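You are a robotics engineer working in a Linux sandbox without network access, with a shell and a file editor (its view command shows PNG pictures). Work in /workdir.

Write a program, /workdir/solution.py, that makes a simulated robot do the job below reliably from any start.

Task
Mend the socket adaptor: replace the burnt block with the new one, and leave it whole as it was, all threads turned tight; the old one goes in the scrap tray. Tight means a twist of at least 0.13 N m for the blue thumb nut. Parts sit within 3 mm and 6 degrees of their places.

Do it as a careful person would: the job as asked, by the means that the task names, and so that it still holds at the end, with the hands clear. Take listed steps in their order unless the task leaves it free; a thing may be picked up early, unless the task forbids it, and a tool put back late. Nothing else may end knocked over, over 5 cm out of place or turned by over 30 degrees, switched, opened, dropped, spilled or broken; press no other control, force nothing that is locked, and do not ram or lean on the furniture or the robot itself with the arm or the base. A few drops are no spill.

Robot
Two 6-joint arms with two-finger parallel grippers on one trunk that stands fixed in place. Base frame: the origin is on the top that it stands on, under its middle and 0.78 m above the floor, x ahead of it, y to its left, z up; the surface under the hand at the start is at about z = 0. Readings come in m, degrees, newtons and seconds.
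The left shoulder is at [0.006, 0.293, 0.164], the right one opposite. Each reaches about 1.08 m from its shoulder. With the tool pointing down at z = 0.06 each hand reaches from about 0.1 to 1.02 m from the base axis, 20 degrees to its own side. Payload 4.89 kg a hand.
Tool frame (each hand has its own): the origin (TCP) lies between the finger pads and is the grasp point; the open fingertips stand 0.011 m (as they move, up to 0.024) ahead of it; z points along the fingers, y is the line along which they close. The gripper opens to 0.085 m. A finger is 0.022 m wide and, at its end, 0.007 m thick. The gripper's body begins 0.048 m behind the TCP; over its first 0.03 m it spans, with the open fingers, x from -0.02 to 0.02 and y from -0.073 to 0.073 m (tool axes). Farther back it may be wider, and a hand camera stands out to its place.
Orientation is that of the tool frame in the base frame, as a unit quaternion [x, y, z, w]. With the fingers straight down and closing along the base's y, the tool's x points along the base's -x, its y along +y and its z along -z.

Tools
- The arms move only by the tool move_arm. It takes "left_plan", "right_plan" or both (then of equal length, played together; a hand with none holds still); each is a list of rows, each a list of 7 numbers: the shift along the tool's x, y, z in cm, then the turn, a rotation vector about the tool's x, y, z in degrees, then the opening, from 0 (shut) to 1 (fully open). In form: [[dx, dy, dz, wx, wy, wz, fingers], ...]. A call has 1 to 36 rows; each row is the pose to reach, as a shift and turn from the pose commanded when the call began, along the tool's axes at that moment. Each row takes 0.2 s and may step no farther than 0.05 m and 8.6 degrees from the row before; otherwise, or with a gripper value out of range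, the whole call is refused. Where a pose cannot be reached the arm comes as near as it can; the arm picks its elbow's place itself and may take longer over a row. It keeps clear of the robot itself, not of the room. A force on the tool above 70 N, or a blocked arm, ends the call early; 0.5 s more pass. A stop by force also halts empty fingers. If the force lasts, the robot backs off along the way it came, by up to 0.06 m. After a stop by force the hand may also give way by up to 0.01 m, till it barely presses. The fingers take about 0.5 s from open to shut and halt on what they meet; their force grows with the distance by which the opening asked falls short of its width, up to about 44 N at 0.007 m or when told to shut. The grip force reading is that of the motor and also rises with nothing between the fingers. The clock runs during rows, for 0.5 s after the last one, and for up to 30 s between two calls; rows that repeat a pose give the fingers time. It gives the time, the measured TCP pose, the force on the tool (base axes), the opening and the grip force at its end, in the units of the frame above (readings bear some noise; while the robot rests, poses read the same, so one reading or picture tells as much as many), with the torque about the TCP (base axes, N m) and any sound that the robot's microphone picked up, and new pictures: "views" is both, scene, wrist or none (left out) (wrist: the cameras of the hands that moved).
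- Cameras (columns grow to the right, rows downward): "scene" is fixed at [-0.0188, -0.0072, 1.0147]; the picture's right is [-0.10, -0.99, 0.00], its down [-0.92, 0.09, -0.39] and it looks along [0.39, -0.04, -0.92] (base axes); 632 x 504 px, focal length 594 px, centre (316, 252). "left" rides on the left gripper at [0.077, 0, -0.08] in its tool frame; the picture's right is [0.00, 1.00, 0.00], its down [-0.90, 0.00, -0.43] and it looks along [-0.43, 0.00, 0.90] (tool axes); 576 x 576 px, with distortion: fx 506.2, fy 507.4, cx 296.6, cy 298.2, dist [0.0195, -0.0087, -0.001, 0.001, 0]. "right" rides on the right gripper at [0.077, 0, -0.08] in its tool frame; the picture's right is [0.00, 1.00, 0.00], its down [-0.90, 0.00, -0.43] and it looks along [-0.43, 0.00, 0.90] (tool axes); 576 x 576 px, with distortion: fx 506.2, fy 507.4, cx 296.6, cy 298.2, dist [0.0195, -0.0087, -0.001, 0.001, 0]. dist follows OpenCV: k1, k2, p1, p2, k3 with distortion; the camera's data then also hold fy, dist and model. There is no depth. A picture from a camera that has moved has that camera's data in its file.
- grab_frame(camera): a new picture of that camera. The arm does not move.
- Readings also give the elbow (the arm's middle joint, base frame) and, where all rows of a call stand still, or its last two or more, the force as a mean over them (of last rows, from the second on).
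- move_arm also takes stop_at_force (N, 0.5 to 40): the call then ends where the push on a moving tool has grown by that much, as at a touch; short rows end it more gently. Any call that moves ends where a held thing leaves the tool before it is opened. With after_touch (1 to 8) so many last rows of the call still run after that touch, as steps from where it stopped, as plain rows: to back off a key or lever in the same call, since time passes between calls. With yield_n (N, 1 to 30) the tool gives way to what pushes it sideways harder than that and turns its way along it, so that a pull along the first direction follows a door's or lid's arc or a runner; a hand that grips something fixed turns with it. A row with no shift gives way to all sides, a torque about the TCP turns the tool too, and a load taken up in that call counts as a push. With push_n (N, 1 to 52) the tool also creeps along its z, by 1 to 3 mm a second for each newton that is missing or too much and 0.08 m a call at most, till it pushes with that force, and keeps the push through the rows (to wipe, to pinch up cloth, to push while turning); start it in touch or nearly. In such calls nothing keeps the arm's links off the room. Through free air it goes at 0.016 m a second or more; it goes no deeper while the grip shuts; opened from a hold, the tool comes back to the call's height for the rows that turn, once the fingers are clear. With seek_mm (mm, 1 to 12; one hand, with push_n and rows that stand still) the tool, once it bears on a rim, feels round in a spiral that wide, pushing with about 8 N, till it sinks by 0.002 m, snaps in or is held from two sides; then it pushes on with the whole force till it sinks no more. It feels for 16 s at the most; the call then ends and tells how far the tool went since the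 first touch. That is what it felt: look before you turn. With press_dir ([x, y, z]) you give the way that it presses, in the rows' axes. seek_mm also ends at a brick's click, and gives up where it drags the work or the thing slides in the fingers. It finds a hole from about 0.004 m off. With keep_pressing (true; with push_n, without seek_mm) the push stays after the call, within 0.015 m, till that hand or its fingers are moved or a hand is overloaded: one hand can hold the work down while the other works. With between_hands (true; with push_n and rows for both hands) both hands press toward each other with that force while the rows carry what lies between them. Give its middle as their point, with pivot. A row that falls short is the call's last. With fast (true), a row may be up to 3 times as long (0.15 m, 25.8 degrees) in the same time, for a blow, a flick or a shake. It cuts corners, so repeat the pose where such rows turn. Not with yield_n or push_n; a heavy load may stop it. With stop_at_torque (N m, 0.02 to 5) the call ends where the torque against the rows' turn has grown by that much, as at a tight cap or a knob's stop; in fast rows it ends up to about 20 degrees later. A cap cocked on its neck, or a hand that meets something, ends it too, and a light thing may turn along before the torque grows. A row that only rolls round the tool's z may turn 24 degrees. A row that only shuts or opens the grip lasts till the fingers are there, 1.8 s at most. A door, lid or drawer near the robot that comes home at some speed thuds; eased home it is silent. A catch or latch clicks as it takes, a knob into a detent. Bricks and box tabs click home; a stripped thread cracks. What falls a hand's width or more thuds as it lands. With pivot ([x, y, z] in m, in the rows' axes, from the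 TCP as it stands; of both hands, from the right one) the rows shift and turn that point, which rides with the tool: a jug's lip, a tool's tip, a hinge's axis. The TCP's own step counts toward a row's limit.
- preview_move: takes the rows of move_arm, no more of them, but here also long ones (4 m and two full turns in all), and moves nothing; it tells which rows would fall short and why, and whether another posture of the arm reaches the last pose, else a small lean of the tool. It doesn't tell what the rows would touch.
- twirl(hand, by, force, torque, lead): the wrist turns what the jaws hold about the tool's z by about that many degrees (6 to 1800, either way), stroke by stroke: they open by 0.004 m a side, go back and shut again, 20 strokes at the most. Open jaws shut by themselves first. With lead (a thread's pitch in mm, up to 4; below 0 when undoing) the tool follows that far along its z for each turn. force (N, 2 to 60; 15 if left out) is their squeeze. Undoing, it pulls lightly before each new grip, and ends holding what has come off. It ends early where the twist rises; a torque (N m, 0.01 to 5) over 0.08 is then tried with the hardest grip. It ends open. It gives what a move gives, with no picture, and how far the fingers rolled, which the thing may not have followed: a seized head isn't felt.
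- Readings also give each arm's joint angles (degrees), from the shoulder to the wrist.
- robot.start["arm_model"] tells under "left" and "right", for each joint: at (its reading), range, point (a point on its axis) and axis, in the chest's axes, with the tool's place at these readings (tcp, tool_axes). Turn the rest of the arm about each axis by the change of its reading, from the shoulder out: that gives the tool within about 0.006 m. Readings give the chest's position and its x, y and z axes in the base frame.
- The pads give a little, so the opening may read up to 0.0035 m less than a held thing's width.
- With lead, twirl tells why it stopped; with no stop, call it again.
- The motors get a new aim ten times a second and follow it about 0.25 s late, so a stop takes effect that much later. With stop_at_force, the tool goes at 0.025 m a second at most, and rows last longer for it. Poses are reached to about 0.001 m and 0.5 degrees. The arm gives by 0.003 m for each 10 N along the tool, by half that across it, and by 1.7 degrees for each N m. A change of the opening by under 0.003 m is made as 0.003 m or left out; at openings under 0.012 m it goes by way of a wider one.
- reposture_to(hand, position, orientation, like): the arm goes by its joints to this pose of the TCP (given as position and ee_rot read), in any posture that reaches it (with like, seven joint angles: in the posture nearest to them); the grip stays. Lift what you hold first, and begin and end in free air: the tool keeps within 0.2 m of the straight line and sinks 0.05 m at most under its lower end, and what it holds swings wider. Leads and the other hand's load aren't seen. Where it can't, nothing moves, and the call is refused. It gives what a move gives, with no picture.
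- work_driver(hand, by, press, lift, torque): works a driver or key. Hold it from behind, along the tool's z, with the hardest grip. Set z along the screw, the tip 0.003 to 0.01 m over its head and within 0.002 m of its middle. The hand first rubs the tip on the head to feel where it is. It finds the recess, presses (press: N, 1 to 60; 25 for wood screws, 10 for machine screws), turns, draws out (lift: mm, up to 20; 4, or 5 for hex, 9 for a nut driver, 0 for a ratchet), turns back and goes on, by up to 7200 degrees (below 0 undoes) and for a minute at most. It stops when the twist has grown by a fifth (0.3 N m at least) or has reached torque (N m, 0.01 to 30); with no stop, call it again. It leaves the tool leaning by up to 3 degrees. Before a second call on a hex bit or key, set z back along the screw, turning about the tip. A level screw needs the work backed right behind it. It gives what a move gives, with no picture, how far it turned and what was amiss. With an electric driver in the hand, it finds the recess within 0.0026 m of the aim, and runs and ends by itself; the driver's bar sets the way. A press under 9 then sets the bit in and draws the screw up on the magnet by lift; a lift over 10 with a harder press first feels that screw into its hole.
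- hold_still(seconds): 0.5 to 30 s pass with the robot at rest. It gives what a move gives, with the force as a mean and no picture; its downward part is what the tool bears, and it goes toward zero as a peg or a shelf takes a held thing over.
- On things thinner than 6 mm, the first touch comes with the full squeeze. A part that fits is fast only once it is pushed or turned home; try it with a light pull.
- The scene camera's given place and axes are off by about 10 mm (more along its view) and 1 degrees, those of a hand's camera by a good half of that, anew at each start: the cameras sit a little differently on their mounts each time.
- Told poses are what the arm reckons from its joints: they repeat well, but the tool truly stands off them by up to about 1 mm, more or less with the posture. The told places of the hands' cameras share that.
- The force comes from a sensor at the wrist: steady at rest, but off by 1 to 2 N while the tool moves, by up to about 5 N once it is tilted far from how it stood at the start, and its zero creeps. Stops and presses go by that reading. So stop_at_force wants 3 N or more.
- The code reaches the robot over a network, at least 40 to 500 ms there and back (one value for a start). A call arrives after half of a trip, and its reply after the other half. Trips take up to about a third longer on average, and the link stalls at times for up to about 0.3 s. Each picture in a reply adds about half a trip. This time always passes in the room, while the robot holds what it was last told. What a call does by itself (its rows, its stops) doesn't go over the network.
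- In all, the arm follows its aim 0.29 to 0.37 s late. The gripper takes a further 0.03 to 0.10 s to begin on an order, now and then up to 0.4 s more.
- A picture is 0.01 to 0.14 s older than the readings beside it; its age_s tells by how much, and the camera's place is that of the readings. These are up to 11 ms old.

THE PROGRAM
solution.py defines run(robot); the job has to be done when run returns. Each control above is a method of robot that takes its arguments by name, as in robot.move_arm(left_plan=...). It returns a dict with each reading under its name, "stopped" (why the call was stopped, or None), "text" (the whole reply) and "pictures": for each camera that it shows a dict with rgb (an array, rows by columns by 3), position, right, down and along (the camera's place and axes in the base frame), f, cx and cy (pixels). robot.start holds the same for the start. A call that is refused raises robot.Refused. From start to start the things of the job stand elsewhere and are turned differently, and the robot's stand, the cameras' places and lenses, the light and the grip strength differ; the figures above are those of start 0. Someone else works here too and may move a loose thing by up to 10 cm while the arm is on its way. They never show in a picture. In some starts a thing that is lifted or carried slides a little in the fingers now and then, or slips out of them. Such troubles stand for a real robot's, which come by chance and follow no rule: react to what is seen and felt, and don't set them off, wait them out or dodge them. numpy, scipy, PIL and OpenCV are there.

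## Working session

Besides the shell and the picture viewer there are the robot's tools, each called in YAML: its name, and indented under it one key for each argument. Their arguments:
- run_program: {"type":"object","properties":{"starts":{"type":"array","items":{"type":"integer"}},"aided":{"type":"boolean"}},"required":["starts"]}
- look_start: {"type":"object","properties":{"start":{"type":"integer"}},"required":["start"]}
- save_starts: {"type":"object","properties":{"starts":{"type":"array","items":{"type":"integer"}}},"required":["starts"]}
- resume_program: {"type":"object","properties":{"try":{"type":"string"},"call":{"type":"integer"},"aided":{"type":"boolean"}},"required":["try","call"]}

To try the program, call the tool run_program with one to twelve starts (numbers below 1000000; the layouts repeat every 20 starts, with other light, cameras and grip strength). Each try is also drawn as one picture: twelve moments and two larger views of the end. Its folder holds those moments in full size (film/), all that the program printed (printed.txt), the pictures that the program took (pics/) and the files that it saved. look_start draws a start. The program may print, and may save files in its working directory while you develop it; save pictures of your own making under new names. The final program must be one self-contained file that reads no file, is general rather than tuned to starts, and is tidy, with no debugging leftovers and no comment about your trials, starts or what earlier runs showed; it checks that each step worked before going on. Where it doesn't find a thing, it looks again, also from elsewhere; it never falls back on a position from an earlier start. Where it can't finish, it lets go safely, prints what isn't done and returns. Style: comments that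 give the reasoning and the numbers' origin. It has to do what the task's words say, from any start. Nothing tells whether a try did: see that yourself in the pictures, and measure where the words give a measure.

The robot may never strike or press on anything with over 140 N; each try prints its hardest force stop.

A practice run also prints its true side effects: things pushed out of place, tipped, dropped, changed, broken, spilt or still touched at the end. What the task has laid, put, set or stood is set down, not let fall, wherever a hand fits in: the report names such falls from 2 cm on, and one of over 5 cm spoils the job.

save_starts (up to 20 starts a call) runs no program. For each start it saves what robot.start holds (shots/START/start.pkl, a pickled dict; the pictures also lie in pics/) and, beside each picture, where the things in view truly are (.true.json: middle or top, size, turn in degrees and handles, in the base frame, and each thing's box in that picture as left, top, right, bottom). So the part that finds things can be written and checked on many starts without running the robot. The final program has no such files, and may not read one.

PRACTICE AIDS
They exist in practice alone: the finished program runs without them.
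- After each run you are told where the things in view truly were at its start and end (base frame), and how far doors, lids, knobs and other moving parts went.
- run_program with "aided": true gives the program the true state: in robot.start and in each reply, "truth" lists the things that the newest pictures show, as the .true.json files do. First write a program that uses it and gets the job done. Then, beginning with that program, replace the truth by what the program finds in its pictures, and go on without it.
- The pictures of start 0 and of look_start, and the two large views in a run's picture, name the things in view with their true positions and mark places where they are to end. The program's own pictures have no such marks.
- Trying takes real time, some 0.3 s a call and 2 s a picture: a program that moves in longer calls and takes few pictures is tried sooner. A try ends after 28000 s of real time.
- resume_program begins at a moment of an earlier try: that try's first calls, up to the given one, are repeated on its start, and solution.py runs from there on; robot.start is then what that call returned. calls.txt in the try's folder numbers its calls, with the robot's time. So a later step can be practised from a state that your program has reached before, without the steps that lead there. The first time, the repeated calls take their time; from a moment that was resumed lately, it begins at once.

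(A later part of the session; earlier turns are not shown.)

```bash
cd /workdir; cat src/f_job.py
```

```text
# ---------------------------------------------------------------------------------------------
# The job
# ---------------------------------------------------------------------------------------------

# How far a pose may be off in a fit (m, rad): lying at a known height, and free to lie anyhow.
LEVEL = (0.003, 0.003, 0, 0, 0, 0.05)
LOOSE = (0.003, 0.003, 0.005, 0.05, 0.05, 0.05)
GAP = 6 * MM        # between an open finger and the part
TRIES = 6

Grip = namedtuple('Grip', 'tool width opening plain')      # plain: upright and across the part


class Part:
    """A loose thing and where it was last seen."""

    def __init__(self, shape, pose=None):
        self.shape, self.pose = shape, pose


class Job:
    def __init__(self, robot):
        self.robot = robot
        self.arm = Arm(robot, 'right')
        self.mount = np.zeros(6)
        self.base = self.board = None       # the base's rim and the board's top
        self.parts = []                     # those whose place is known or was known
        self.held = self.grasp = None       # the part in the fingers and its pose in the tool frame
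        self.doing = 'finding the adaptor'

    # ----- looking -----------------------------------------------------------------------------

    def look(self):
        """A picture from the hand. A held part lies in front of the fingers, so then they hide nothing."""
        picture = self.robot.grab_frame(camera='right')['pictures']['right']
        hidden = [] if self.held else [self.arm.pose.at(corners(box)) for box in fingers(self.arm.width)]
        return View(picture, self.mount, hidden)

    def overviews(self, middle, yaws=(0, 90, 180, -90)):
        """Pictures of about 0.4 m round a point, from one side after the other."""
        for yaw in yaws:
            # 0.36 m up the hand is over everything on the bench.
            goal = down(np.r_[middle[:2], 0.36] + turn(yaw) @ [-0.10, 0, 0], yaw)
            if self.arm.can_turn_to(goal):
                self.travel(goal, None if self.held else FULL)
                yield self.look()

    def spot_adaptor(self, view, middle, radius):
        """The closed adaptor in a wide picture. The blue nuts tell it from the leaflet's drawing."""
        plane = flat(middle[0], middle[1], 9 * MM - BOARD_TOP + TOP[COVER])     # the table is near z = 0
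        for start in candidates(view, SHUT, plane, radius, 90.0, 2 * MM, count=12):
            found = fit([view], SHUT, start, (0.01, 0.01, 0.01, 0.02, 0.02, 0.1))
            nuts = [coloured(view, NUT, found.pose @ flat(end * STUD, 0, 10 * MM)) for end in (1, -1)]
            if found.score > 0.6 and min(nuts) > 0.4:
                return found.pose
        return None

    def find_adaptor(self):
        """Its rough pose, and a wide picture of the bench round it."""
        places = [(0.35, 0.0), (0.35, 0.3), (0.35, -0.3)]       # a sweep over the bench within reach
        guess = self.spot_adaptor(View(self.robot.start['pictures']['scene']), (0.4, 0.0), 0.45)
        if guess is not None:
            places.insert(0, guess.t[:2] + [0, -0.03])
        for yaws in ((0,), (90, -90)):
            for place in places:
                for view in self.overviews(place, yaws):
                    pose = self.spot_adaptor(view, place, 0.25)
                    if pose is not None:
                        return pose, view
        raise Trouble('the adaptor was not found')

    def survey(self):
        """Find the adaptor, measure the camera's mount on it, and find the other things."""
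        arm = self.arm
        rough, wide = self.find_adaptor()
        along = rough.yaw % 180         # its long axis, pointing to the left
        rough = flat(*rough.t, along)
        views, matches = [], []
        for yaw, height in ((-180, 0.12), (-90, 0.085), (0, 0.12), (90, 0.085)):
            goal = down(rough.t + height * UP, along + yaw)
            if arm.can_turn_to(goal):
                self.travel(goal, FULL)
                view = self.look()
                for match in find(view, SHUT, [rough], 0.025, (0.01, 0.01, 0.01, 0.03, 0.03, 0.1), sweep=8)[:1]:
                    views.append(view)
                    matches.append(match)
        if len(views) < 3:
            raise Trouble('the adaptor was not seen clearly from close by')
        _, cover, _ = calibrate(views, matches, np.mean([match.pose.t[2] for match in matches]))

        # Pictures cannot tell the cover's height from the camera's own, so the fingertips feel it.
        # The camera may be off by 10 mm, which sets the stretch that is felt through.
        touch = down(cover.t + tip(0) * UP, arm.aim.yaw)
        arm.go(touch.shifted(22 * MM * UP), 0.0)
        arm.rest()
        zero = arm.force[2]
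        if not arm.feel(touch.shifted(-12 * MM * UP), force=3.0):
            raise Trouble('the cover was not felt where it was seen')
        arm.rest()
        height = arm.pose.t[2] - tip(0) - arm.GIVE * max(0.0, arm.force[2] - zero) * 0
        self.mount, cover, misfit = calibrate(views, matches, height)
        if misfit > 1.0:
            raise Trouble('the pictures of the adaptor do not agree')
        self.base = cover.shifted(-TOP[COVER] * UP)

        self.cover, self.plate, self.burnt = (Part(shape, self.seat(shape)) for shape in (COVER, PLATE, BURNT))
        self.nuts = [Part(NUT, self.seat(NUT, end)) for end in (-1, 1)]
        self.new, self.tray = Part(NEW), Part(TRAY)
        self.parts = [self.cover, self.plate, self.burnt, self.new, self.tray] + self.nuts
        wide.camera = wide.told.nudged(self.mount)
        self.map_bench(wide)
        more = self.overviews(self.base.t)
        while self.board is None or self.new.pose is None or self.tray.pose is None:
            view = next(more, None)
            if view is None:
                raise Trouble('the board, the new block or the scrap tray was not found')
            self.map_bench(view)

    def map_bench(self, view):
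        """Note where a wide picture shows the board, the new block and the tray."""
        top = self.base.shifted(BOARD_TOP * UP)
        if self.board is None:
            for match in find(view, BOARD, [top, top @ flat(0, 0, 0, 90)], 0.12, LEVEL, sweep=3)[:1]:
                self.board = match.pose
        for part in (self.new, self.tray):
            pose = self.anywhere(view, part)
            part.pose = part.pose if pose is None else pose

    def seat(self, shape, end=0):
        """Where a part belongs on the base."""
        return self.base @ flat(end * STUD, 0, TOP[shape])

    def floor(self):
        return self.base.t[2] + BOARD_TOP

    def settled(self, pose):
        """A fit that leans by less than its noise of 2 degrees stands for a level part."""
        return flat(*pose.t, pose.yaw) if pose.tilt < 2.0 else pose

    def near(self, view, part, radius=12 * MM):
        """The part's pose, if the picture shows it about where it was."""
        shape = part.shape
        # The nut's round, chamfered top gives no depth, and close to the hand it mirrors grey.
        spread = LEVEL[:2] + (0,) * 4 if shape.round else LOOSE
        for match in find(view, shape, [part.pose], radius, spread, sweep=10, by_colour=not shape.round)[:1]:
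            return self.settled(match.pose)
        return None

    def anywhere(self, view, part):
        """The part's pose, wherever the picture shows it: on the bench or on top of the adaptor."""
        shape, camera = part.shape, view.camera
        z = self.floor() + shape.height
        ahead = camera.R[:, 2] * (camera.t[2] - z) / -camera.R[2, 2]
        middle = camera.t + 1.1 * ahead * [1, 1, 0] + ahead * UP
        spread = LEVEL[:2] + (0,) * 4 if shape.round else LOOSE
        matches = find(view, shape, [flat(*middle)], 0.72 * np.linalg.norm(ahead), spread)
        if not matches and shape is not TRAY:
            planes = [self.base.shifted(z * UP) for z in np.arange(-20, 80, 20) * MM]
            matches = find(view, shape, planes, 0.09, spread)
        return self.settled(matches[0].pose) if matches else None

    def locate(self, part):
        """Look at a part from above, searching if it has gone. Gives the way to grip it."""
        for _ in range(TRIES):
            grip = self.plan_grip(part)
            self.travel(down(self.above(grip.tool.t), grip.tool.yaw), grip.opening)
            view = self.look()
            pose = self.near(view, part)
            if pose is not None:
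                part.pose = pose
                return self.plan_grip(part)
            pose = self.anywhere(view, part)
            part.pose = self.search(part) if pose is None else pose
        raise Trouble('the %s could not be made out from close by' % part.shape.name)

    def search(self, part):
        for middle in (part.pose.t, self.board.t):
            for view in self.overviews(middle):
                pose = self.anywhere(view, part)
                if pose is not None:
                    return pose
        raise Trouble('the %s was not found' % part.shape.name)

    def measure_base(self):
        """Look at the open base from the side; it has a millimetre of play in its stand."""
        for side in (-90, 90):
            self.travel(down(self.base.at([0, -np.sign(side) * -0.02, 0.11]), self.base.yaw + side), FULL)
            view = self.look()
            for match in find(view, BASE, [self.base], 4 * MM, LEVEL, sweep=2)[:1]:
                self.base = match.pose
                return view
        raise Trouble('the base was not seen clearly')

    # ----- planning ----------------------------------------------------------------------------

    def obstacles(self, but=None, margin=0.0):
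        """Everything that the hand could meet; loose parts are taken larger by margin."""
        boxes = [Obstacle(self.base.shifted(CRADLE_TOP * UP), *CRADLE)]
        boxes += walls(self.base, BASE.length, BASE.width, 2.5 * MM)
        boxes += [Obstacle(self.base @ flat(end * STUD, 0, STUD_TOP), 9 * MM, 9 * MM) for end in (1, -1)]
        for part in self.parts:
            if part is not but and part is not self.held and part.pose is not None:
                size = part.shape.length + 2 * margin, part.shape.width + 2 * margin
                boxes += walls(part.pose, *size, 5 * MM + margin) if part is self.tray else [Obstacle(part.pose, *size)]
        # Behind the board the leaflet leans away at about 55 degrees, with tall things beside it.
        edge = self.board.at(corners(np.array([[-1, -1, 0], [1, 1, 0]]) * [0.2, 0.16, 0]))[:, 0].max()
        boxes += [Obstacle(flat(edge + back + 0.5, 0, top), 1.0, 3.0)
                  for back, top in ((0.025, 0.04), (0.055, 0.08), (0.085, 0.12), (0.11, 0.28))]
        return boxes

    def plan_grip(self, part):
        """Of all ways to take a part, the plainest one that leaves the hand room."""
        shape, obstacles = part.shape, self.obstacles(but=part)
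        if shape.round:
            ways = [(0.0, yaw, shape.width, shape.depth) for yaw in range(0, 360, 15)]
        else:
            ways = [(share * shape.length, yaw, shape.width, shape.depth)
                    for share in (0, 0.15, -0.15, 0.3, -0.3) for yaw in (0, 180)]
        best, best_merit = None, -np.inf
        for shift, yaw, width, depth in ways:
            for gap in (GAP, GAP / 2):
                tool = part.pose @ down([shift, 0, tip(width) - depth], yaw)
                if not self.arm.can_turn_to(tool):
                    continue
                room = clearance(tool.at(hand_points(width + 2 * gap)), obstacles)
                # Room counts up to 8 mm; each millimetre of it is worth 20 mm of grip off the middle.
                merit = (min(room, 8 * MM) - abs(shift) / 20 - (GAP - gap) / 2
                         - 1e-6 * abs(self.arm.roll_to(tool)))
                if merit > best_merit:
                    best, best_merit, best_room = Grip(tool, width, width + 2 * gap, True), merit, room
        if best_room < 0:
            raise Trouble('there is no room to grip the %s' % shape.name)
        return best

    def free_place(self, part):
        """A place on the board for the held part, near the adaptor but with room all round."""
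        shape = part.shape
        obstacles = self.obstacles(but=part, margin=20 * MM)
        x, y = np.meshgrid(np.arange(-0.2, 0.2, 0.01), np.arange(-0.16, 0.16, 0.01))
        places = self.board.at(np.column_stack([x.ravel(), y.ravel(), np.full(x.size, shape.height)]))
        x, y = np.meshgrid(np.linspace(-0.5, 0.5, 9) * shape.length, np.linspace(-0.5, 0.5, 5) * shape.width)
        underside = np.column_stack([x.ravel(), y.ravel(), np.full(x.size, -shape.height)])
        best, best_merit = None, -np.inf
        for yaw in self.base.yaw + np.arange(0, 360, 90):
            lying = flat(0, 0, 0, yaw)
            tool = lying @ self.grasp.inverse()
            points = np.vstack([lying.at(underside), tool.at(hand_points(shape.width + 2 * GAP))])
            room = clearance(places[:, None] + points, obstacles)
            on_board = abs(self.board.inverse().at(places[:, None] + lying.at(underside)))[..., :2]
            room = np.minimum(room, 2 * ([BOARD.length / 2, BOARD.width / 2] - on_board).min((1, 2)))
            # Room counts up to 25 mm; beyond that, the shortest carry and the least roll win.
            merit = (np.minimum(room, 25 * MM) - np.linalg.norm((places - self.base.t)[:, :2], axis=1) / 30
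                     - 2e-5 * abs(self.arm.roll_to(tool.shifted(self.base.t))))
            for index in np.argsort(-merit)[:20]:
                if merit[index] > best_merit and self.arm.can_turn_to(tool.shifted(places[index])):
                    best, best_merit, best_room = lying.shifted(places[index]), merit[index], room[index]
        if best is None or best_room < 0:
            raise Trouble('there is no free place for the %s' % shape.name)
        return best

    # ----- carrying ----------------------------------------------------------------------------

    def above(self, point):
        """The point over this one at which the hand and its load clear the studs and nuts by 12 mm."""
        hanging = tip(0)
        if self.held:
            shape = self.held.shape
            box = np.array([[-shape.length / 2, -shape.width / 2, -shape.height], [shape.length / 2, shape.width / 2, 0]])
            hanging = max(hanging, self.grasp.at(corners(box))[:, 2].max())
        return np.r_[point[:2], self.base.t[2] + TOP[NUT] + THREAD + 12 * MM + hanging]

    def rise(self, height):
        if self.arm.aim.t[2] < height - MM:
            self.arm.go(Pose(self.arm.aim.R, np.r_[self.arm.aim.t[:2], height]), step=25 * MM)

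    def travel(self, goal, opening=None):
        """Up, across and down to a pose in free air."""
        arm = self.arm
        self.rise(goal.t[2] if self.base is None else max(goal.t[2], self.above(goal.t)[2]))
        arm.go(goal, opening)

    def pick(self, part):
        """Take a part, wherever it lies, and lift it clear."""
        arm = self.arm
        for _ in range(TRIES):
            grip = self.locate(part)
            self.travel(Pose(grip.tool.R, self.above(grip.tool.t)), grip.opening)
            # The last 45 mm are felt through, in case something has been put in the way.
            if arm.aim.t[2] > grip.tool.t[2] + 60 * MM:
                arm.go(grip.tool.shifted(45 * MM * UP))
            if arm.feel(grip.tool):
                continue
            pose = self.near(self.look(), part, radius=5 * MM)
            if pose is None or np.linalg.norm((pose.t - part.pose.t)[:2]) > 2.5 * MM:
                continue
            if self.shut_on(part, grip.width):
                self.rise(self.above(arm.aim.t)[2])
                return
        raise Trouble('the %s could not be taken' % part.shape.name)

    def shut_on(self, part, width):
        """Shut the fingers; they have the part if they stop at its width (the pads give 3.5 mm)."""
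        arm, opening = self.arm, self.arm.opening
        arm.grip(0.0)
        if not -4 * MM < arm.width - width < 2 * MM:
            arm.grip(opening)
            return False
        arm.held_width, self.held = arm.width, part
        self.grasp = arm.pose.inverse() @ part.pose
        if part.shape.round:
            self.grasp = down([self.grasp.t[0], 0, self.grasp.t[2]], 0)
        return True

    def check_grasp(self):
        """Measure how the part lies in the fingers now. Tells whether that is good for fitting it."""
        shape, tool = self.held.shape, self.arm.pose
        view, expected = self.look(), tool @ self.grasp
        spread = (0.003, 0.001, 0, 0, 0.1, 0) if shape.round else (0.003, 0.002, 0.003, 0.02, 0.1, 0.03)
        matches = find(view, shape, [expected], 12 * MM, spread, sweep=4, by_colour=False)
        if not matches:
            return False
        pose = matches[0].pose
        moved = np.linalg.norm(pose.t - expected.t)
        if shape.round:
            self.grasp = tool.inverse() @ Pose(expected.R, pose.t)
            return moved < 1.5 * MM and pose.tilt < 6
        self.grasp = tool.inverse() @ self.settled(pose)
        return pose.tilt < 5

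    def let_go(self):
        arm, part = self.arm, self.held
        part.pose = self.settled(arm.pose @ self.grasp)
        arm.grip(min(FULL, arm.width + 2 * GAP))
        self.held = None

    def set_down(self, pose):
        """Lower the held part until it stands, about at pose, and let go."""
        arm = self.arm
        tool = pose @ self.grasp.inverse()
        self.travel(Pose(tool.R, self.above(tool.t)))
        arm.go(tool.shifted(35 * MM * UP))
        arm.feel(tool.shifted(-15 * MM * UP), force=3.0)
        self.let_go()

    def park(self, part):
        self.set_down(self.free_place(part))
        return True

    def carry(self, part, put):
        """Take a part and put it somewhere; start afresh if it slips or does not go there."""
        for _ in range(TRIES):
            try:
                if self.held is not part:
                    self.pick(part)
                if put(part):
                    return
            except Slipped:
                print('The %s slipped out of the fingers.' % part.shape.name)
                self.held = None
                part.pose = flat(*self.arm.pose.t[:2], self.floor() + part.shape.height, self.arm.pose.yaw)
        raise Trouble('the %s could not be put in its place' % part.shape.name)

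    def scrap(self, part):
        """Set the held part down in the middle of the tray, which is looked at again on the way."""
        arm, tray = self.arm, self.tray
        for _ in range(TRIES):
            inside = tray.pose.shifted((TRAY_FLOOR - TRAY.height + part.shape.height) * UP)
            inside, tool = self.either_way(inside)
            # From 50 mm to one side the block in the fingers does not hide the tray.
            self.travel(Pose(tool.R, self.above(tool.at([-0.04, 0, 0])) + 0.04 * UP))
            view = self.look()
            pose = self.near(view, tray)
            if pose is None:
                pose = self.anywhere(view, tray)
                tray.pose = self.search(tray) if pose is None else pose
                continue
            tray.pose = pose
            self.set_down(self.either_way(pose.shifted((TRAY_FLOOR - TRAY.height + part.shape.height) * UP))[0])
            self.travel(down(self.above(arm.aim.t), arm.aim.yaw), FULL)
            view = self.look()
            poses = self.near(view, tray), self.near(view, part)
            if any(pose is None for pose in poses):
                return False
            tray.pose, part.pose = poses
            return self.in_tray(part)
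        raise Trouble('the scrap tray could not be made out')

    def in_tray(self, part):
        x, y, z = (self.tray.pose.inverse() @ part.pose).t
        return abs(x) < TRAY.length / 2 - 10 * MM and abs(y) < TRAY.width / 2 - 10 * MM and z < 4 * MM

    def either_way(self, pose):
        """A part looks the same from both ends: the pose, and the tool's for it, that needs less roll."""
        ways = [(way, way @ self.grasp.inverse()) for way in (pose, pose @ flat(0, 0, 0, 180))]
        return min(ways, key=lambda way: abs(self.arm.roll_to(way[1])) + 999 * (not self.arm.can_turn_to(way[1])))

    def offsets(self):
        """Where to try a part that must go on within about 1.5 mm: the middle, then a ring round it."""
        return [np.zeros(3)] + [turn(angle) @ [1.3 * MM, 0, 0] for angle in (0, 180, 90, 270)]

    def put_on(self, part):
        """Lower the held block, plate or cover over its pegs. Tells whether it is seated."""
        arm, shape = self.arm, part.shape
        for offset in self.offsets():
            tool = self.either_way(self.seat(shape))[1]
            self.travel(Pose(tool.R, self.above(tool.t)))
            if not self.check_grasp():
                break
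            tool = self.either_way(self.seat(shape))[1].shifted(offset)
            arm.go(Pose(tool.R, self.above(tool.t) - 8 * MM * UP))
            arm.feel(tool.shifted(-4 * MM * UP), force=5.0)
            # On top of its pegs a part stands at least 7 mm too high.
            if arm.pose.t[2] < tool.t[2] + 3 * MM:
                self.let_go()
                return self.is_seated(part)
        self.park(part)
        self.measure_base()
        return False

    def is_seated(self, part):
        """Look from the side whether a part lies level and fully down in its place."""
        if part is self.cover:
            self.travel(down(self.base.at([0, -0.02, 0.13]), self.base.yaw - 90), FULL)
            view = self.look()
        else:
            view = self.measure_base()
        pose = self.near(view, part)
        if pose is None:
            return False
        part.pose, off = pose, self.seat(part.shape).inverse() @ pose
        return np.hypot(*off.t[:2]) < 2.7 * MM and abs(off.t[2]) < 2.5 * MM and off.tilt < 2.5 and abs(wrap(off.yaw, 180)) < 4

    # ----- the nuts ----------------------------------------------------------------------------

    def nut_grip(self, nut):
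        """Where the TCP goes for turning a nut: the fingertips stay 2 mm over the cover."""
        return nut.pose.t + (tip(NUT.width) - NUT.depth) * UP

    def wind(self, wrist):
        """Open a little and roll to this angle of the wrist, for a new stroke."""
        self.arm.grip(NUT.width + 2 * 5 * MM)
        self.arm.roll(self.arm.wrist - wrist, free=True)

    def undo(self, nut):
        """Turn a nut off its stud and lift it clear."""
        arm = self.arm
        for _ in range(TRIES):
            grip = self.locate(nut)
            if arm.feel(down(self.nut_grip(nut), arm.aim.yaw)):
                continue
            break
        stroke = 2 * arm.WRIST - 6
        undone = 0.0
        for _ in range(14):
            self.wind(stroke / 2)
            zero = arm.force[2]
            if not self.shut_on(nut, NUT.width):
                raise Trouble('the fingers do not find the nut')
            rise = min(PITCH * stroke / 360, max(0.0, THREAD + 0.5 * MM - undone))
            arm.roll(stroke, rise)
            undone += PITCH * stroke / 360
            nut.pose = nut.pose.shifted(rise * UP)
            if undone > THREAD - 0.3 * MM:
                # A nut that still holds lifts the adaptor, which weighs 2 N.
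                here = arm.aim
                arm.move(here.shifted(3 * MM * UP))
                arm.rest()
                if arm.force[2] > zero - 0.9:
                    arm.move(here.shifted(12 * MM * UP), step=4 * MM)
                    self.rise(self.above(here.t)[2])
                    return
                arm.move(here)
            self.held = None
        raise Trouble('a nut does not come off')

    def start_nut(self, nut, end):
        """Set the held nut on a stud and turn it until it has sunk to the thread."""
        arm = self.arm
        stud = self.cover.pose @ flat(0, 0, 0, 180 * (abs(wrap(self.cover.pose.yaw - self.base.yaw)) > 90))
        top = np.r_[stud.at([end * STUD, 0, 0])[:2], self.seat(NUT).t[2] + THREAD]
        for offset in self.offsets():
            yaw = arm.aim.yaw + arm.wrist_at(down(top, 0), 0) + 120      # leaves room for a long stroke
            self.travel(down(self.above(top), yaw))
            if not self.check_grasp():
                break
            tool = flat(*(top + offset), yaw) @ self.grasp.inverse()
            arm.go(tool.shifted(11 * MM * UP))
            arm.feel(tool.shifted(-1 * MM * UP))
            # The nut's bore finds the stud's chamfer as it turns under a light push.
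            arm.roll(-140, push_n=3.0)
            if arm.pose.t[2] < tool.t[2] + 2 * MM:
                self.let_go()
                nut.pose = flat(*nut.pose.t[:2], top[2])
                return True
        self.park(nut)
        return False

    def run_down(self, nut):
        """Turn a started nut down and tighten it."""
        arm = self.arm
        stroke = 2 * arm.WRIST - 6
        lowest = self.seat(NUT).t[2]
        turned = 0.0
        pose = self.near(self.look(), nut, radius=3 * MM)
        nut.pose = nut.pose if pose is None else pose
        for _ in range(12):
            arm.move(down(self.nut_grip(nut), arm.aim.yaw), rest=0)
            self.wind(-stroke / 2)
            arm.grip(0.0)
            before = arm.wrist
            sink = min(PITCH * stroke / 360, nut.pose.t[2] - lowest)
            # A stop comes 0.3 s late and the twist grows by 0.009 N m a degree, so the last turns are slow.
            rate = 23.0 if nut.pose.t[2] - sink > lowest + 1.2 * MM else 8.0
            stopped = arm.roll(-stroke, -sink, rate=rate, stop_at_torque=0.12)
            turned += arm.wrist - before
            nut.pose = nut.pose.shifted(-sink * (arm.wrist - before) / stroke * UP)
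            if stopped and self.tighten(nut):
                print('turned', turned)
                arm.grip(NUT.width + 2 * 5 * MM)
                nut.pose = flat(*nut.pose.t[:2], lowest)
                return
        raise Trouble('a nut does not come tight')

    def tighten(self, nut):
        """Turn in small steps, reading the twist at rest. Tells whether it reached TIGHT."""
        arm = self.arm
        arm.grip(NUT.width + 2 * 5 * MM)
        arm.move(down(self.nut_grip(nut), arm.aim.yaw), rest=0)
        self.wind(min(arm.wrist, 40.0))
        zero = []
        for _ in range(3):
            arm.rest()
            zero.append(arm.moment[2])
        arm.grip(0.0)
        twist, turned = 0.0, 0.0
        while turned < 110 and (turned < 60 or twist > 0.08):
            step = float(np.clip((0.24 - twist) / 0.012, 3, 10))
            arm.move(down(arm.aim.t, arm.aim.yaw - step), rest=2)
            twist, turned = arm.moment[2] - np.mean(zero), turned + step
            if twist > 0.22:
                arm.rest()
                if arm.moment[2] - np.mean(zero) > 0.21:
                    print('A nut is tight at %.2f N m.' % twist)
                    return True
        return False

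    # ----- the whole ---------------------------------------------------------------------------

    def clear_left_arm(self):
        """The left hand starts over the work; it waits high up in front of its own shoulder."""
        left = Arm(self.robot, 'left')
        left.go(Pose(left.aim.R, np.r_[left.aim.t[:2], 0.45]))
        left.go(Pose(left.aim.R, np.r_[left.foot[:2] + [0.36, 0.12], 0.45]))

    def mend(self):
        self.clear_left_arm()
        self.survey()
        for nut in self.nuts:
            self.doing = 'taking off a nut'
            self.undo(nut)
            self.carry(nut, self.park)
        for part, put in ((self.cover, self.park), (self.plate, self.park), (self.burnt, self.scrap)):
            self.doing = 'taking off the ' + part.shape.name
            self.carry(part, put)
        self.measure_base()
        for part in (self.new, self.plate, self.cover):
            self.doing = 'putting on the ' + part.shape.name
            self.carry(part, self.put_on)
        for nut, end in zip(self.nuts, (-1, 1)):
            self.doing = 'putting on a nut'
            self.carry(nut, lambda part: self.start_nut(part, end))
            self.run_down(nut)
        self.rise(0.3)


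def run(robot):
    job = Job(robot)
    try:
        job.mend()
        print('Done.')
    except Trouble as trouble:
        print('Not finished: stopped while %s, because %s.' % (job.doing, trouble))
```

```bash
cd /workdir; cat runs/013*/printed.txt; sed -n 1,60p runs/013*/log.txt | cut -c1-260
```

```text
A nut is tight at 0.36 N m.
turned 2147.7
A nut is tight at 0.30 N m.
turned 2161.2
Done.
calls 367 clock 779.2
1 2s move 4  [520.4, 210.1, 450.1] y-0.0 t0.0 w85.1 F [0.0, 0.2, -0.2] Mz 0.0 j7 9.1  
2 5s move 11  [419.7, 540.0, 449.6] y-0.0 t0.0 w85.1 F [-0.1, -0.3, -0.3] Mz -0.01 j7 -39.2  
   >> spot_adaptor  -> [340.5, 49.5, 111.4] y-89.8 t0.5  
3 9s move 3  [576.7, -245.2, 359.8] y-0.1 t0.2 w85.1 F [-0.3, 0.0, 0.0] Mz -0.01 j7 4.5  
4 12s move 14  [239.9, 19.5, 360.0] y-0.1 t0.2 w85.1 F [0.2, 0.2, 0.2] Mz -0.01 j7 51.4  
5 PIC newblo[315, -145, 20] y-90 t0; guapla[335, 40, 79] y-90 t0; adacov[335, 40, 79] y-90 t0; thunut[335, 96, 102] y-90 t0; thunut[335, -16, 102] y-90 t0; adabas[335, 40, 60] y-90 t0; scrtra[420, -145, 23] y-90 t0;
   >> spot_adaptor  -> [342.0, 36.2, 93.6] y-89.8 t0.8  
6 17s move 13  [342.2, 36.0, 212.9] y-89.7 t0.3 w85.1 F [-0.3, 0.3, 0.4] Mz 0.0 j7 133.4  
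7 PIC newblo[315, -145, 20] y-90 t0; guapla[335, 40, 79] y-90 t0; adacov[335, 40, 79] y-90 t0; thunut[335, 96, 102] y-90 t0; thunut[335, -16, 102] y-90 t0; burblo[335, 40, 64] y-90 t0; adabas[335, 40, 60] y-90 t0; scrtra[420, -145, 23] y-90 t0;
   >> find adaptor -> [[332.1, 34.6, 93.1] y90.1 t0.6 s0.98 v1.00]  
8 21s move 13  [342.2, 35.8, 178.6] y0.2 t0.4 w85.1 F [-0.2, 0.2, 0.1] Mz 0.0 j7 43.8  
9 PIC newblo[315, -145, 20] y-90 t0; guapla[335, 40, 79] y-90 t0; adacov[335, 40, 79] y-90 t0; thunut[335, 96, 102] y-90 t0; thunut[335, -16, 102] y-90 t0; burblo[335, 40, 64] y-90 t0; adabas[335, 40, 60] y-90 t0; scrtra[420, -145, 23] y-90 t0;
   >> find adaptor -> [[341.3, 37.3, 92.8] y90.2 t0.8 s0.96 v1.00]  
10 24s move 3  [342.0, 35.8, 214.1] y0.1 t0.4 w85.1 F [-0.1, 0.1, 0.2] Mz -0.02 j7 43.8  
11 26s move 5  [341.8, 35.8, 213.8] y90.3 t0.3 w85.1 F [0.2, 0.6, -0.1] Mz -0.01 j7 -46.6  
12 PIC newblo[315, -145, 20] y-90 t0; guapla[335, 40, 79] y-90 t0; adacov[335, 40, 79] y-90 t0; thunut[335, 96, 102] y-90 t0; thunut[335, -16, 102] y-90 t0; burblo[335, 40, 64] y-90 t0; adabas[335, 40, 60] y-90 t0; scrtra[420, -145, 23] y-90 t0;
   >> find adaptor -> [[339.0, 46.7, 92.9] y90.2 t0.5 s0.98 v1.00]  
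13 30s move 13  [341.8, 36.0, 178.7] y-179.8 t0.2 w85.1 F [0.3, 0.2, 0.4] Mz 0.0 j7 -136.4  
14 PIC newblo[315, -145, 20] y-90 t0; guapla[335, 40, 79] y-90 t0; adacov[335, 40, 79] y-90 t0; thunut[335, 96, 102] y-90 t0; thunut[335, -16, 102] y-90 t0; adabas[335, 40, 60] y-90 t0; scrtra[420, -145, 23] y-90 t0;
   >> find adaptor -> [[329.6, 43.6, 92.6] y90.1 t0.7 s0.96 v1.00]  
   >> calibrate  -> [[0.0025, -0.0038, -0.0026, 0.0076, 0.0037, 0.0121], [335.6, 40.6, 92.8] y89.6 t0.0]  
15 32s move 3  [335.5, 40.5, 138.3] y-179.9 t0.3 w0.0 F [-0.1, 0.6, 0.3] Mz 0.0 j7 -135.5  
16 34s hold 0 {'seconds': 0.5} [335.6, 40.5, 138.4] y-179.9 t0.3 w0.0 F [-0.1, 0.6, 0.4] Mz -0.01 j7 -135.5  
17 36s move 7 {'stop_at_force': 3.0} [336.1, 41.0, 120.2] y-179.9 t0.3 w0.0 F [0.1, 0.6, 2.0] Mz 0.0 j7 -135.5 STOP stopped in row 6 (right hand): the force on the tool changed by as much as was asked; the  
18 37s hold 0 {'seconds': 0.5} [336.0, 40.9, 120.2] y-179.9 t0.3 w0.0 F [0.2, -0.1, 1.5] Mz 0.0 j7 -135.5  
   >> calibrate  -> [[0.0024, -0.0022, -0.0059, 0.0077, 0.0039, 0.0123], [335.6, 40.6, 96.5] y89.6 t0.0]  
   >> find board -> [[344.8, -20.2, 9.5] y89.6 t0.0 s0.89 v0.90, [345.7, 117.4, 9.5] y89.6 t0.0 s0.64 v0.68]  
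   >> find new block -> [[312.6, -143.6, 33.5] y90.0 t3.2 s0.75 v1.00]  
   >> find scrap tray -> [[417.9, -145.2, 37.2] y-90.2 t0.8 s0.97 v0.89, [418.2, -107.4, 37.4] y-92.1 t1.6 s0.42 v0.94]  
   >> plan_grip thumb nut -> Grip [335.2, -15.4, 122.4] y179.6 t0.0 op31  
19 41s move 3  [335.5, 40.5, 148.9] y-179.9 t0.3 w0.0 F [-0.1, 0.4, 0.1] Mz -0.03 j7 -135.5  
20 43s move 3  [334.8, -16.0, 149.2] y179.7 t0.3 w30.7 F [-0.2, 0.7, 0.5] Mz -0.01 j7 -139.9  
21 PIC newblo[315, -145, 20] y-90 t0; guapla[335, 40, 79] y-90 t0; adacov[335, 40, 79] y-90 t0; thunut[335, 96, 102] y-90 t0; thunut[335, -16, 102] y-90 t0; adabas[335, 40, 60] y-90 t0; scrtra[420, -145, 23] y-90 t0;
   >> find thumb nut -> [[335.6, -15.6, 108.5] y89.6 t0.0 s0.78 v1.00]  
   >> plan_grip thumb nut -> Grip [335.6, -15.6, 122.4] y179.6 t0.0 op31  
22 46s move 6 {'stop_at_force': 4.0} [335.2, -15.6, 122.7] y179.7 t0.3 w30.7 F [-0.2, 0.2, 0.5] Mz -0.01 j7 -139.9  
23 48s move 1  [335.1, -15.6, 122.7] y179.7 t0.3 w28.2 F [-0.1, 0.1, 0.5] Mz -0.01 j7 -139.9  
24 52s move 14  [335.3, -15.8, 122.3] y-126.3 t0.1 w28.2 F [-0.2, 0.2, 0.3] Mz 0.0 j7 166.1  
25 53s move 1  [335.3, -15.8, 122.4] y-126.3 t0.2 w18.9 F [-0.2, 0.0, 0.7] Mz 0.01 j7 166.1  
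   >> shut_on thumb nut -> True grasp [0.3, 0.0, 13.9] y-0.0 t0.0 
26 57s move 15  [335.2, -15.8, 123.1] y-154.3 t0.2 w17.6 F [-0.2, -0.7, 0.6] Mz -0.03 j7 -165.8  
27 59s move 1  [335.2, -15.7, 123.0] y-154.2 t0.2 w28.8 F [-0.1, 0.1, 0.5] Mz -0.01 j7 -165.9  
28 63s move 15  [335.1, -15.8, 122.7] y-126.3 t0.3 w28.8 F [-0.1, 0.3, 0.5] Mz 0.0 j7 166.2  
29 64s move 1  [335.0, -15.7, 122.8] y-126.3 t0.0 w18.9 F [-0.6, 0.9, 0.7] Mz 0.02 j7 166.0  
   >> shut_on thumb nut -> True grasp [0.4, 0.0, 13.6] y-0.0 t0.0 
30 68s move 15  [335.0, -15.6, 123.5] y-154.1 t0.2 w18.9 F [-0.2, -0.3, -0.1] Mz -0.04 j7 -166.0  
31 70s move 1  [335.0, -15.6, 123.4] y-154.0 t0.2 w28.8 F [-0.5, -0.2, -0.1] Mz 0.0 j7 -166.1  
32 74s move 15  [335.4, -15.7, 123.7] y-126.1 t0.1 w28.8 F [-0.4, 0.4, 0.5] Mz -0.03 j7 165.9  
33 75s move 1  [335.2, -15.6, 123.8] y-126.1 t0.1 w18.2 F [-0.1, 0.0, 0.5] Mz -0.02 j7 165.9  
   >> shut_on thumb nut -> True grasp [0.2, 0.0, 13.8] y-0.0 t0.0 
34 79s move 15  [335.2, -15.8, 124.6] y-154.3 t0.1 w18.2 F [0.5, 0.0, 0.2] Mz -0.05 j7 -166.0  
35 81s move 1  [335.1, -15.8, 124.5] y-154.2 t0.1 w29.1 F [0.1, 0.2, -0.1] Mz -0.02 j7 -166.0  
36 85s move 15  [334.9, -15.9, 124.1] y-126.3 t0.1 w29.1 F [-0.4, 0.1, 0.6] Mz 0.0 j7 166.1  
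37 86s move 1  [334.8, -15.9, 124.2] y-126.3 t0.1 w17.9 F [-0.6, 0.3, 0.9] Mz 0.01 j7 166.1  
   >> shut_on thumb nut -> True grasp [0.7, 0.0, 13.5] y-0.0 t0.0 
38 90s move 15  [335.1, -15.7, 125.0] y-154.2 t0.2 w17.9 F [0.0, -0.2, 0.1] Mz -0.06 j7 -166.0  
39 92s move 1  [335.1, -15.7, 124.9] y-154.1 t0.2 w29.1 F [0.0, 0.3, 0.1] Mz -0.03 j7 -166.0  
40 96s move 15  [335.2, -15.8, 124.7] y-126.1 t0.2 w29.1 F [-0.1, 0.1, 0.1] Mz -0.02 j7 166.0  
41 97s move 1  [335.1, -15.8, 124.7] y-126.0 t0.2 w18.9 F [-0.4, -0.2, 0.9] Mz 0.0 j7 166.0  
   >> shut_on thumb nut -> True grasp [0.4, 0.0, 13.2] y-0.0 t0.0 
```

```bash
cd /workdir; sed -n 195,300p runs/013*/log.txt | cut -c1-230
```

```text
139 323s move 6  [420.4, -142.6, 149.3] y89.8 t0.1 w33.6 F [0.5, 0.0, -0.6] Mz -0.03 j7 -69.5  
140 324s move 2  [421.3, -142.9, 149.1] y89.8 t0.3 w85.1 F [0.2, 0.1, -0.4] Mz -0.02 j7 -69.5  
141 PIC newblo[315, -145, 20] y-90 t0; adacov[465, 29, 26] y-90 t0; thunut[214, 40, 15] y-144 t0; thunut[214, -110, 15] y34 t0; burblo[420, -143, 24] y-90 t0; scrtra[420, -145, 23] y-90 t0; adabas[335, 40, 60] y-89 t0;
   >> find scrap tray -> [[421.3, -142.8, 29.7] y-90.5 t0.9 s0.92 v1.00]  
   >> find burnt block -> [[420.7, -141.4, 32.2] y89.5 t1.2 s0.96 v1.00, [420.8, -133.3, 32.8] y89.3 t2.5 s0.63 v1.00]  
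   >> scrap burnt block -> True  
142 326s move 2  [420.9, -143.0, 173.7] y89.8 t0.1 w85.1 F [-0.1, 0.3, -0.1] Mz -0.02 j7 -69.5  
143 330s move 13  [355.1, 40.5, 173.6] y-0.1 t0.1 w85.1 F [0.1, 0.0, -0.1] Mz 0.0 j7 43.3  
144 PIC newblo[315, -145, 20] y-90 t0; guapla[256, 150, 13] y0 t0; adacov[465, 29, 26] y-90 t0; thunut[214, 40, 15] y-144 t0; thunut[214, -110, 15] y34 t0; burblo[420, -143, 24] y-90 t0; adabas[335, 40, 60] y-89 t0; scrtra[420, -1
   >> find base -> [[335.8, 41.0, 63.5] y90.1 t0.0 s0.68 v1.00]  
   >> plan_grip new block -> Grip [312.1, -143.8, 43.0] y-90.0 t3.2 op34  
145 334s move 13  [311.7, -143.9, 148.7] y-89.7 t0.3 w33.9 F [0.4, 0.4, 0.1] Mz -0.02 j7 116.3  
146 PIC newblo[315, -145, 20] y-90 t0; adacov[465, 29, 26] y-90 t0; thunut[214, 40, 15] y-144 t0; thunut[214, -110, 15] y34 t0; burblo[420, -143, 24] y-90 t0; scrtra[420, -145, 23] y-90 t0; adabas[335, 40, 60] y-89 t0;
   >> find new block -> [[315.6, -144.7, 30.8] y89.6 t1.9 s1.00 v1.00]  
   >> plan_grip new block -> Grip [315.6, -144.7, 40.3] y-90.4 t0.0 op34  
147 336s move 2  [315.7, -144.8, 148.9] y-90.2 t0.3 w33.9 F [-0.4, 0.4, 0.3] Mz -0.01 j7 116.3  
148 338s move 3  [315.1, -144.7, 85.3] y-90.2 t0.3 w33.9 F [0.2, 0.3, 0.6] Mz -0.01 j7 116.4  
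149 341s move 10 {'stop_at_force': 4.0} [315.5, -144.6, 40.3] y-90.5 t0.3 w33.9 F [-0.1, 0.0, 0.2] Mz 0.0 j7 116.6  
150 PIC newblo[315, -145, 20] y-90 t0; adacov[465, 29, 26] y-90 t0; thunut[214, 40, 15] y-144 t0; thunut[214, -110, 15] y34 t0; scrtra[420, -145, 23] y-90 t0; adabas[335, 40, 60] y-89 t0;
   >> find new block -> [[315.7, -145.2, 30.9] y89.6 t1.3 s0.93 v1.00]  
151 343s move 1  [315.4, -144.7, 40.2] y-90.5 t0.3 w22.1 F [0.0, 0.0, 0.6] Mz -0.01 j7 116.6  
   >> shut_on new block -> True grasp [-0.0, 0.2, 9.4] y179.9 t0.3 
152 345s move 6  [315.5, -144.8, 157.2] y-90.5 t0.3 w22.1 F [0.0, 0.1, -0.8] Mz -0.03 j7 116.6  
   >> pick new block -> None  
153 348s move 7  [335.6, 41.2, 157.2] y-90.0 t0.3 w22.1 F [0.5, 0.0, -0.8] Mz -0.01 j7 134.6  
154 PIC newblo[335, 41, 137] y-90 t0; guapla[256, 150, 13] y0 t0; adacov[465, 29, 26] y-90 t0; thunut[214, 40, 15] y-144 t0; thunut[214, -110, 15] y34 t0; burblo[420, -143, 24] y-90 t0; adabas[335, 40, 60] y-89 t0; scrtra[420, -14
   >> find new block -> [[335.8, 40.5, 147.6] y89.9 t0.5 s0.85 v1.00]  
   >> check_grasp  -> True grasp [-0.7, 0.2, 9.6] y-179.9 t0.3 
155 350s move 2  [335.6, 41.1, 149.5] y-90.0 t0.3 w22.1 F [0.2, 0.2, 0.0] Mz -0.01 j7 134.6  
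156 353s move 14 {'stop_at_force': 5.0} [335.9, 41.8, 94.3] y-90.0 t0.3 w22.1 F [-0.5, -1.0, -0.7] Mz -0.01 j7 134.6 STOP stopped in row 13 (right hand): the force on the tool changed by as much as was asked; the 
157 355s move 4  [336.2, 41.3, 157.9] y-90.0 t0.3 w22.1 F [0.2, 0.5, -0.7] Mz -0.01 j7 134.6  
158 357s move 2  [335.7, 41.4, 157.8] y-89.5 t0.7 w22.1 F [0.2, 0.0, -0.8] Mz -0.01 j7 134.0  
159 PIC newblo[335, 41, 137] y-89 t1; guapla[256, 150, 13] y0 t0; adacov[465, 29, 26] y-90 t0; thunut[214, 40, 15] y-144 t0; thunut[214, -110, 15] y34 t0; burblo[420, -143, 24] y-90 t0; adabas[335, 40, 60] y-90 t0; scrtra[420, -14
   >> find new block -> [[335.5, 40.6, 147.8] y90.3 t0.3 s0.84 v1.00]  
   >> check_grasp  -> True grasp [-0.9, -0.2, 10.0] y-179.8 t0.7 
160 359s move 2  [337.2, 42.0, 149.8] y-89.5 t0.7 w22.1 F [0.2, 0.3, -0.1] Mz 0.0 j7 133.9  
161 362s move 14 {'stop_at_force': 5.0} [337.3, 42.2, 96.5] y-89.5 t0.7 w22.1 F [0.4, 0.6, 1.3] Mz 0.0 j7 133.9 STOP stopped in row 13 (right hand): the force on the tool changed by as much as was asked; the 
162 364s move 4  [337.2, 42.0, 157.9] y-89.5 t0.7 w22.1 F [0.5, 0.3, -0.5] Mz -0.03 j7 133.9  
163 366s move 2  [336.3, 42.2, 157.7] y-89.5 t0.7 w22.1 F [0.4, 0.2, -0.5] Mz -0.03 j7 134.0  
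164 PIC newblo[336, 42, 137] y-89 t0; guapla[256, 150, 13] y0 t0; adacov[465, 29, 26] y-90 t0; thunut[214, 40, 15] y-144 t0; thunut[214, -110, 15] y34 t0; burblo[420, -143, 24] y-90 t0; adabas[335, 40, 60] y-90 t0; scrtra[420, -14
   >> find new block -> [[336.2, 41.4, 148.1] y90.3 t0.4 s0.84 v1.00]  
   >> check_grasp  -> True grasp [-0.9, -0.1, 9.6] y-179.8 t0.7 
165 368s move 2  [334.6, 41.2, 149.6] y-90.0 t0.6 w22.1 F [0.3, 0.3, -0.3] Mz -0.02 j7 134.5  
166 372s move 14 {'stop_at_force': 5.0} [334.5, 41.7, 84.4] y-90.0 t0.5 w22.1 F [0.2, 0.1, 1.3] Mz -0.02 j7 134.6 STOP stopped in row 14 (right hand): the force on the tool changed by as much as was asked; the 
167 373s move 1  [334.5, 41.6, 84.4] y-90.0 t0.6 w33.6 F [0.7, 0.4, 0.2] Mz -0.01 j7 134.6  
168 375s move 5  [334.3, 41.1, 173.7] y-90.0 t0.6 w33.6 F [0.0, 0.1, -0.2] Mz -0.02 j7 134.6  
169 379s move 13  [355.6, 40.9, 173.8] y0.3 t0.2 w85.1 F [-0.1, 0.4, 0.2] Mz -0.03 j7 42.8  
170 PIC newblo[334, 41, 64] y-90 t0; guapla[256, 150, 13] y0 t0; adacov[465, 29, 26] y-90 t0; thunut[214, 40, 15] y-144 t0; thunut[214, -110, 15] y34 t0; burblo[420, -143, 24] y-90 t0; adabas[335, 41, 60] y-90 t0; scrtra[420, -145
   >> find base -> [[335.4, 41.3, 63.5] y89.6 t0.0 s0.70 v1.00]  
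   >> find new block -> [[334.9, 42.0, 75.0] y89.7 t0.8 s1.00 v1.00]  
   >> is_seated new block -> True  
   >> put_on new block -> True  
   >> plan_grip guard plate -> Grip [256.1, 150.9, 34.2] y-0.4 t0.0 op44  
171 382s move 6  [255.5, 150.7, 149.0] y-0.3 t0.4 w44.5 F [0.5, 0.2, 0.6] Mz -0.01 j7 58.5  
172 PIC newblo[334, 41, 64] y-90 t0; guapla[256, 150, 13] y0 t0; adacov[465, 29, 26] y-90 t0; thunut[214, 40, 15] y-144 t0; thunut[214, -110, 15] y34 t0; adabas[335, 41, 60] y-90 t0; scrtra[420, -145, 23] y-90 t0;
   >> find guard plate -> [[256.2, 150.7, 17.8] y179.7 t0.3 s1.00 v1.00]  
   >> plan_grip guard plate -> Grip [256.2, 150.7, 34.0] y-0.3 t0.0 op44  
173 384s move 2  [255.7, 150.6, 149.1] y-0.3 t0.4 w44.5 F [0.7, 0.0, 0.2] Mz -0.01 j7 58.4  
174 385s move 4  [256.3, 150.7, 79.7] y-0.3 t0.4 w44.5 F [0.3, 0.7, 0.2] Mz 0.0 j7 58.4  
175 388s move 10 {'stop_at_force': 4.0} [256.4, 151.0, 34.7] y-0.3 t0.3 w44.5 F [-0.1, 0.5, 0.3] Mz 0.0 j7 58.5  
176 PIC newblo[334, 41, 64] y-90 t0; guapla[256, 150, 13] y0 t0; adacov[465, 29, 26] y-90 t0; thunut[214, 40, 15] y-144 t0; thunut[214, -110, 15] y34 t0; adabas[335, 41, 60] y-90 t0; scrtra[420, -145, 23] y-90 t0;
   >> find guard plate -> [[256.3, 150.7, 17.6] y179.6 t0.2 s1.00 v1.00]  
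177 391s move 1  [256.4, 150.9, 34.6] y-0.3 t0.2 w32.0 F [0.1, 0.2, 0.1] Mz 0.0 j7 58.5  
   >> shut_on guard plate -> True grasp [0.1, -0.2, 16.8] y-180.0 t0.2 
178 394s move 6  [256.2, 150.8, 150.6] y-0.3 t0.2 w32.0 F [0.2, 0.2, -0.4] Mz -0.01 j7 58.5  
   >> pick guard plate -> None  
179 397s move 13  [335.6, 41.8, 150.7] y89.8 t0.4 w32.0 F [0.1, 0.7, -0.1] Mz -0.02 j7 -44.9  
180 PIC newblo[334, 41, 64] y-90 t0; guapla[335, 41, 129] y90 t0; adacov[465, 29, 26] y-90 t0; thunut[214, 40, 15] y-144 t0; thunut[214, -110, 15] y34 t0; adabas[335, 41, 60] y-90 t0; scrtra[420, -145, 23] y-90 t0;
   >> find guard plate -> [[335.4, 41.5, 133.9] y-90.4 t0.6 s0.88 v1.00]  
   >> check_grasp  -> True grasp [0.2, 0.3, 16.8] y-179.7 t0.4 
181 399s move 2  [335.5, 41.8, 143.1] y89.8 t0.4 w32.0 F [0.1, 0.1, 0.1] Mz 0.0 j7 -44.8  
182 402s move 10 {'stop_at_force': 5.0} [336.5, 42.3, 100.5] y89.8 t0.4 w32.0 F [-0.1, 0.1, 0.9] Mz -0.01 j7 -44.9 STOP stopped in row 10 (right hand): the force on the tool changed by as much as was asked; the 
183 404s move 1  [336.5, 42.3, 100.4] y89.8 t0.4 w44.5 F [0.1, -0.1, 0.0] Mz 0.0 j7 -44.9  
184 406s move 4  [336.0, 41.7, 173.7] y89.7 t0.4 w44.5 F [0.1, 0.2, -0.1] Mz -0.02 j7 -44.9  
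185 409s move 13  [355.3, 41.6, 173.8] y-0.3 t0.3 w85.1 F [-0.5, 0.3, 0.0] Mz -0.01 j7 43.6  
186 PIC newblo[335, 41, 64] y-90 t0; guapla[336, 41, 79] y90 t0; adacov[465, 29, 26] y-90 t0; thunut[214, 40, 15] y-144 t0; thunut[214, -110, 15] y34 t0; burblo[420, -143, 24] y-90 t0; adabas[335, 41, 60] y-90 t0; scrtra[420, -145
   >> find base -> [[335.8, 41.4, 63.5] y89.7 t0.0 s0.67 v1.00]  
   >> find guard plate -> [[336.4, 41.9, 83.6] y-90.3 t0.1 s1.00 v1.00]  
   >> is_seated guard plate -> True  
   >> put_on guard plate -> True  
   >> plan_grip cover -> Grip [465.5, 29.3, 41.0] y-90.3 t0.0 op70  
187 414s move 13  [465.4, 29.5, 149.3] y-90.0 t0.1 w70.1 F [-0.1, 0.5, 0.2] Mz 0.0 j7 125.1  
188 PIC newblo[335, 41, 64] y-90 t0; adacov[465, 29, 26] y-90 t0; thunut[214, 40, 15] y-144 t0; thunut[214, -110, 15] y34 t0; burblo[420, -143, 24] y-90 t0; adabas[335, 41, 60] y-90 t0; scrtra[420, -145, 23] y-90 t0;
   >> find cover -> [[465.4, 29.3, 42.8] y89.6 t0.2 s1.00 v1.00]  
   >> plan_grip cover -> Grip [465.4, 29.3, 41.4] y-90.4 t0.0 op70  
189 416s move 2  [465.3, 29.5, 149.4] y-89.9 t0.1 w70.1 F [0.1, 0.5, 0.1] Mz 0.0 j7 125.1  
190 417s move 3  [465.5, 29.7, 86.4] y-90.4 t0.1 w70.1 F [-0.1, 0.5, -0.2] Mz -0.01 j7 125.5  
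191 420s move 10 {'stop_at_force': 4.0} [465.5, 29.6, 41.4] y-90.4 t0.1 w70.1 F [0.3, 0.1, 0.6] Mz 0.0 j7 125.5  
192 PIC newblo[335, 41, 64] y-90 t0; adacov[465, 29, 26] y-90 t0; thunut[214, 40, 15] y-144 t0; thunut[214, -110, 15] y34 t0; adabas[335, 41, 60] y-90 t0; scrtra[420, -145, 23] y-90 t0;
   >> find cover -> [[465.3, 29.3, 42.5] y89.6 t0.3 s0.94 v0.71]  
193 423s move 1  [465.6, 29.5, 41.4] y-90.4 t0.3 w57.9 F [0.1, 0.2, 0.2] Mz -0.01 j7 125.6  
   >> shut_on cover -> True grasp [-0.2, -0.2, -1.4] y180.0 t0.3 
194 425s move 6  [465.1, 29.4, 157.5] y-90.4 t0.3 w57.9 F [0.3, 0.2, -1.1] Mz -0.03 j7 125.6  
   >> pick cover -> None  
195 427s move 5  [335.4, 41.1, 156.8] y-90.4 t0.3 w57.9 F [0.6, 0.0, -0.9] Mz -0.03 j7 135.2  
196 PIC newblo[335, 41, 64] y-90 t0; guapla[336, 41, 79] y90 t0; adacov[335, 40, 141] y-90 t0; thunut[214, 40, 15] y-144 t0; thunut[214, -110, 15] y34 t0; burblo[420, -143, 24] y-90 t0; adabas[335, 41, 60] y-90 t0; scrtra[420, -14
   >> find cover -> [[335.7, 40.5, 158.0] y89.6 t0.2 s0.88 v0.74]  
   >> check_grasp  -> True grasp [-0.6, 0.3, -1.2] y-180.0 t0.3 
197 429s move 2  [335.5, 42.0, 149.3] y-90.4 t0.3 w57.9 F [0.5, 0.2, -0.5] Mz 0.0 j7 135.2  
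198 433s move 12 {'stop_at_force': 5.0} [336.1, 42.1, 95.4] y-90.4 t0.3 w57.9 F [0.6, 0.5, 1.0] Mz -0.01 j7 135.2 STOP stopped in row 12 (right hand): the force on the tool changed by as much as was asked; the 
199 434s move 1  [336.1, 42.1, 95.4] y-90.4 t0.3 w70.4 F [0.3, 0.1, 0.3] Mz 0.0 j7 135.2  
200 436s move 5  [335.1, 42.3, 193.6] y-90.4 t0.3 w70.4 F [-0.1, 0.2, -0.2] Mz -0.04 j7 135.3  
201 440s move 13  [355.7, 41.2, 193.4] y-0.3 t0.2 w85.1 F [-0.1, 0.5, -0.2] Mz -0.01 j7 43.4  
202 PIC newblo[335, 41, 64] y-90 t0; guapla[336, 41, 79] y90 t0; adacov[336, 41, 80] y-90 t0; thunut[214, 40, 15] y-144 t0; thunut[214, -110, 15] y34 t0; burblo[420, -143, 24] y-90 t0; adabas[335, 41, 60] y-90 t0; scrtra[420, -145
   >> find cover -> [[336.1, 42.4, 96.5] y89.6 t0.1 s0.98 v1.00]  
   >> is_seated cover -> True  
```

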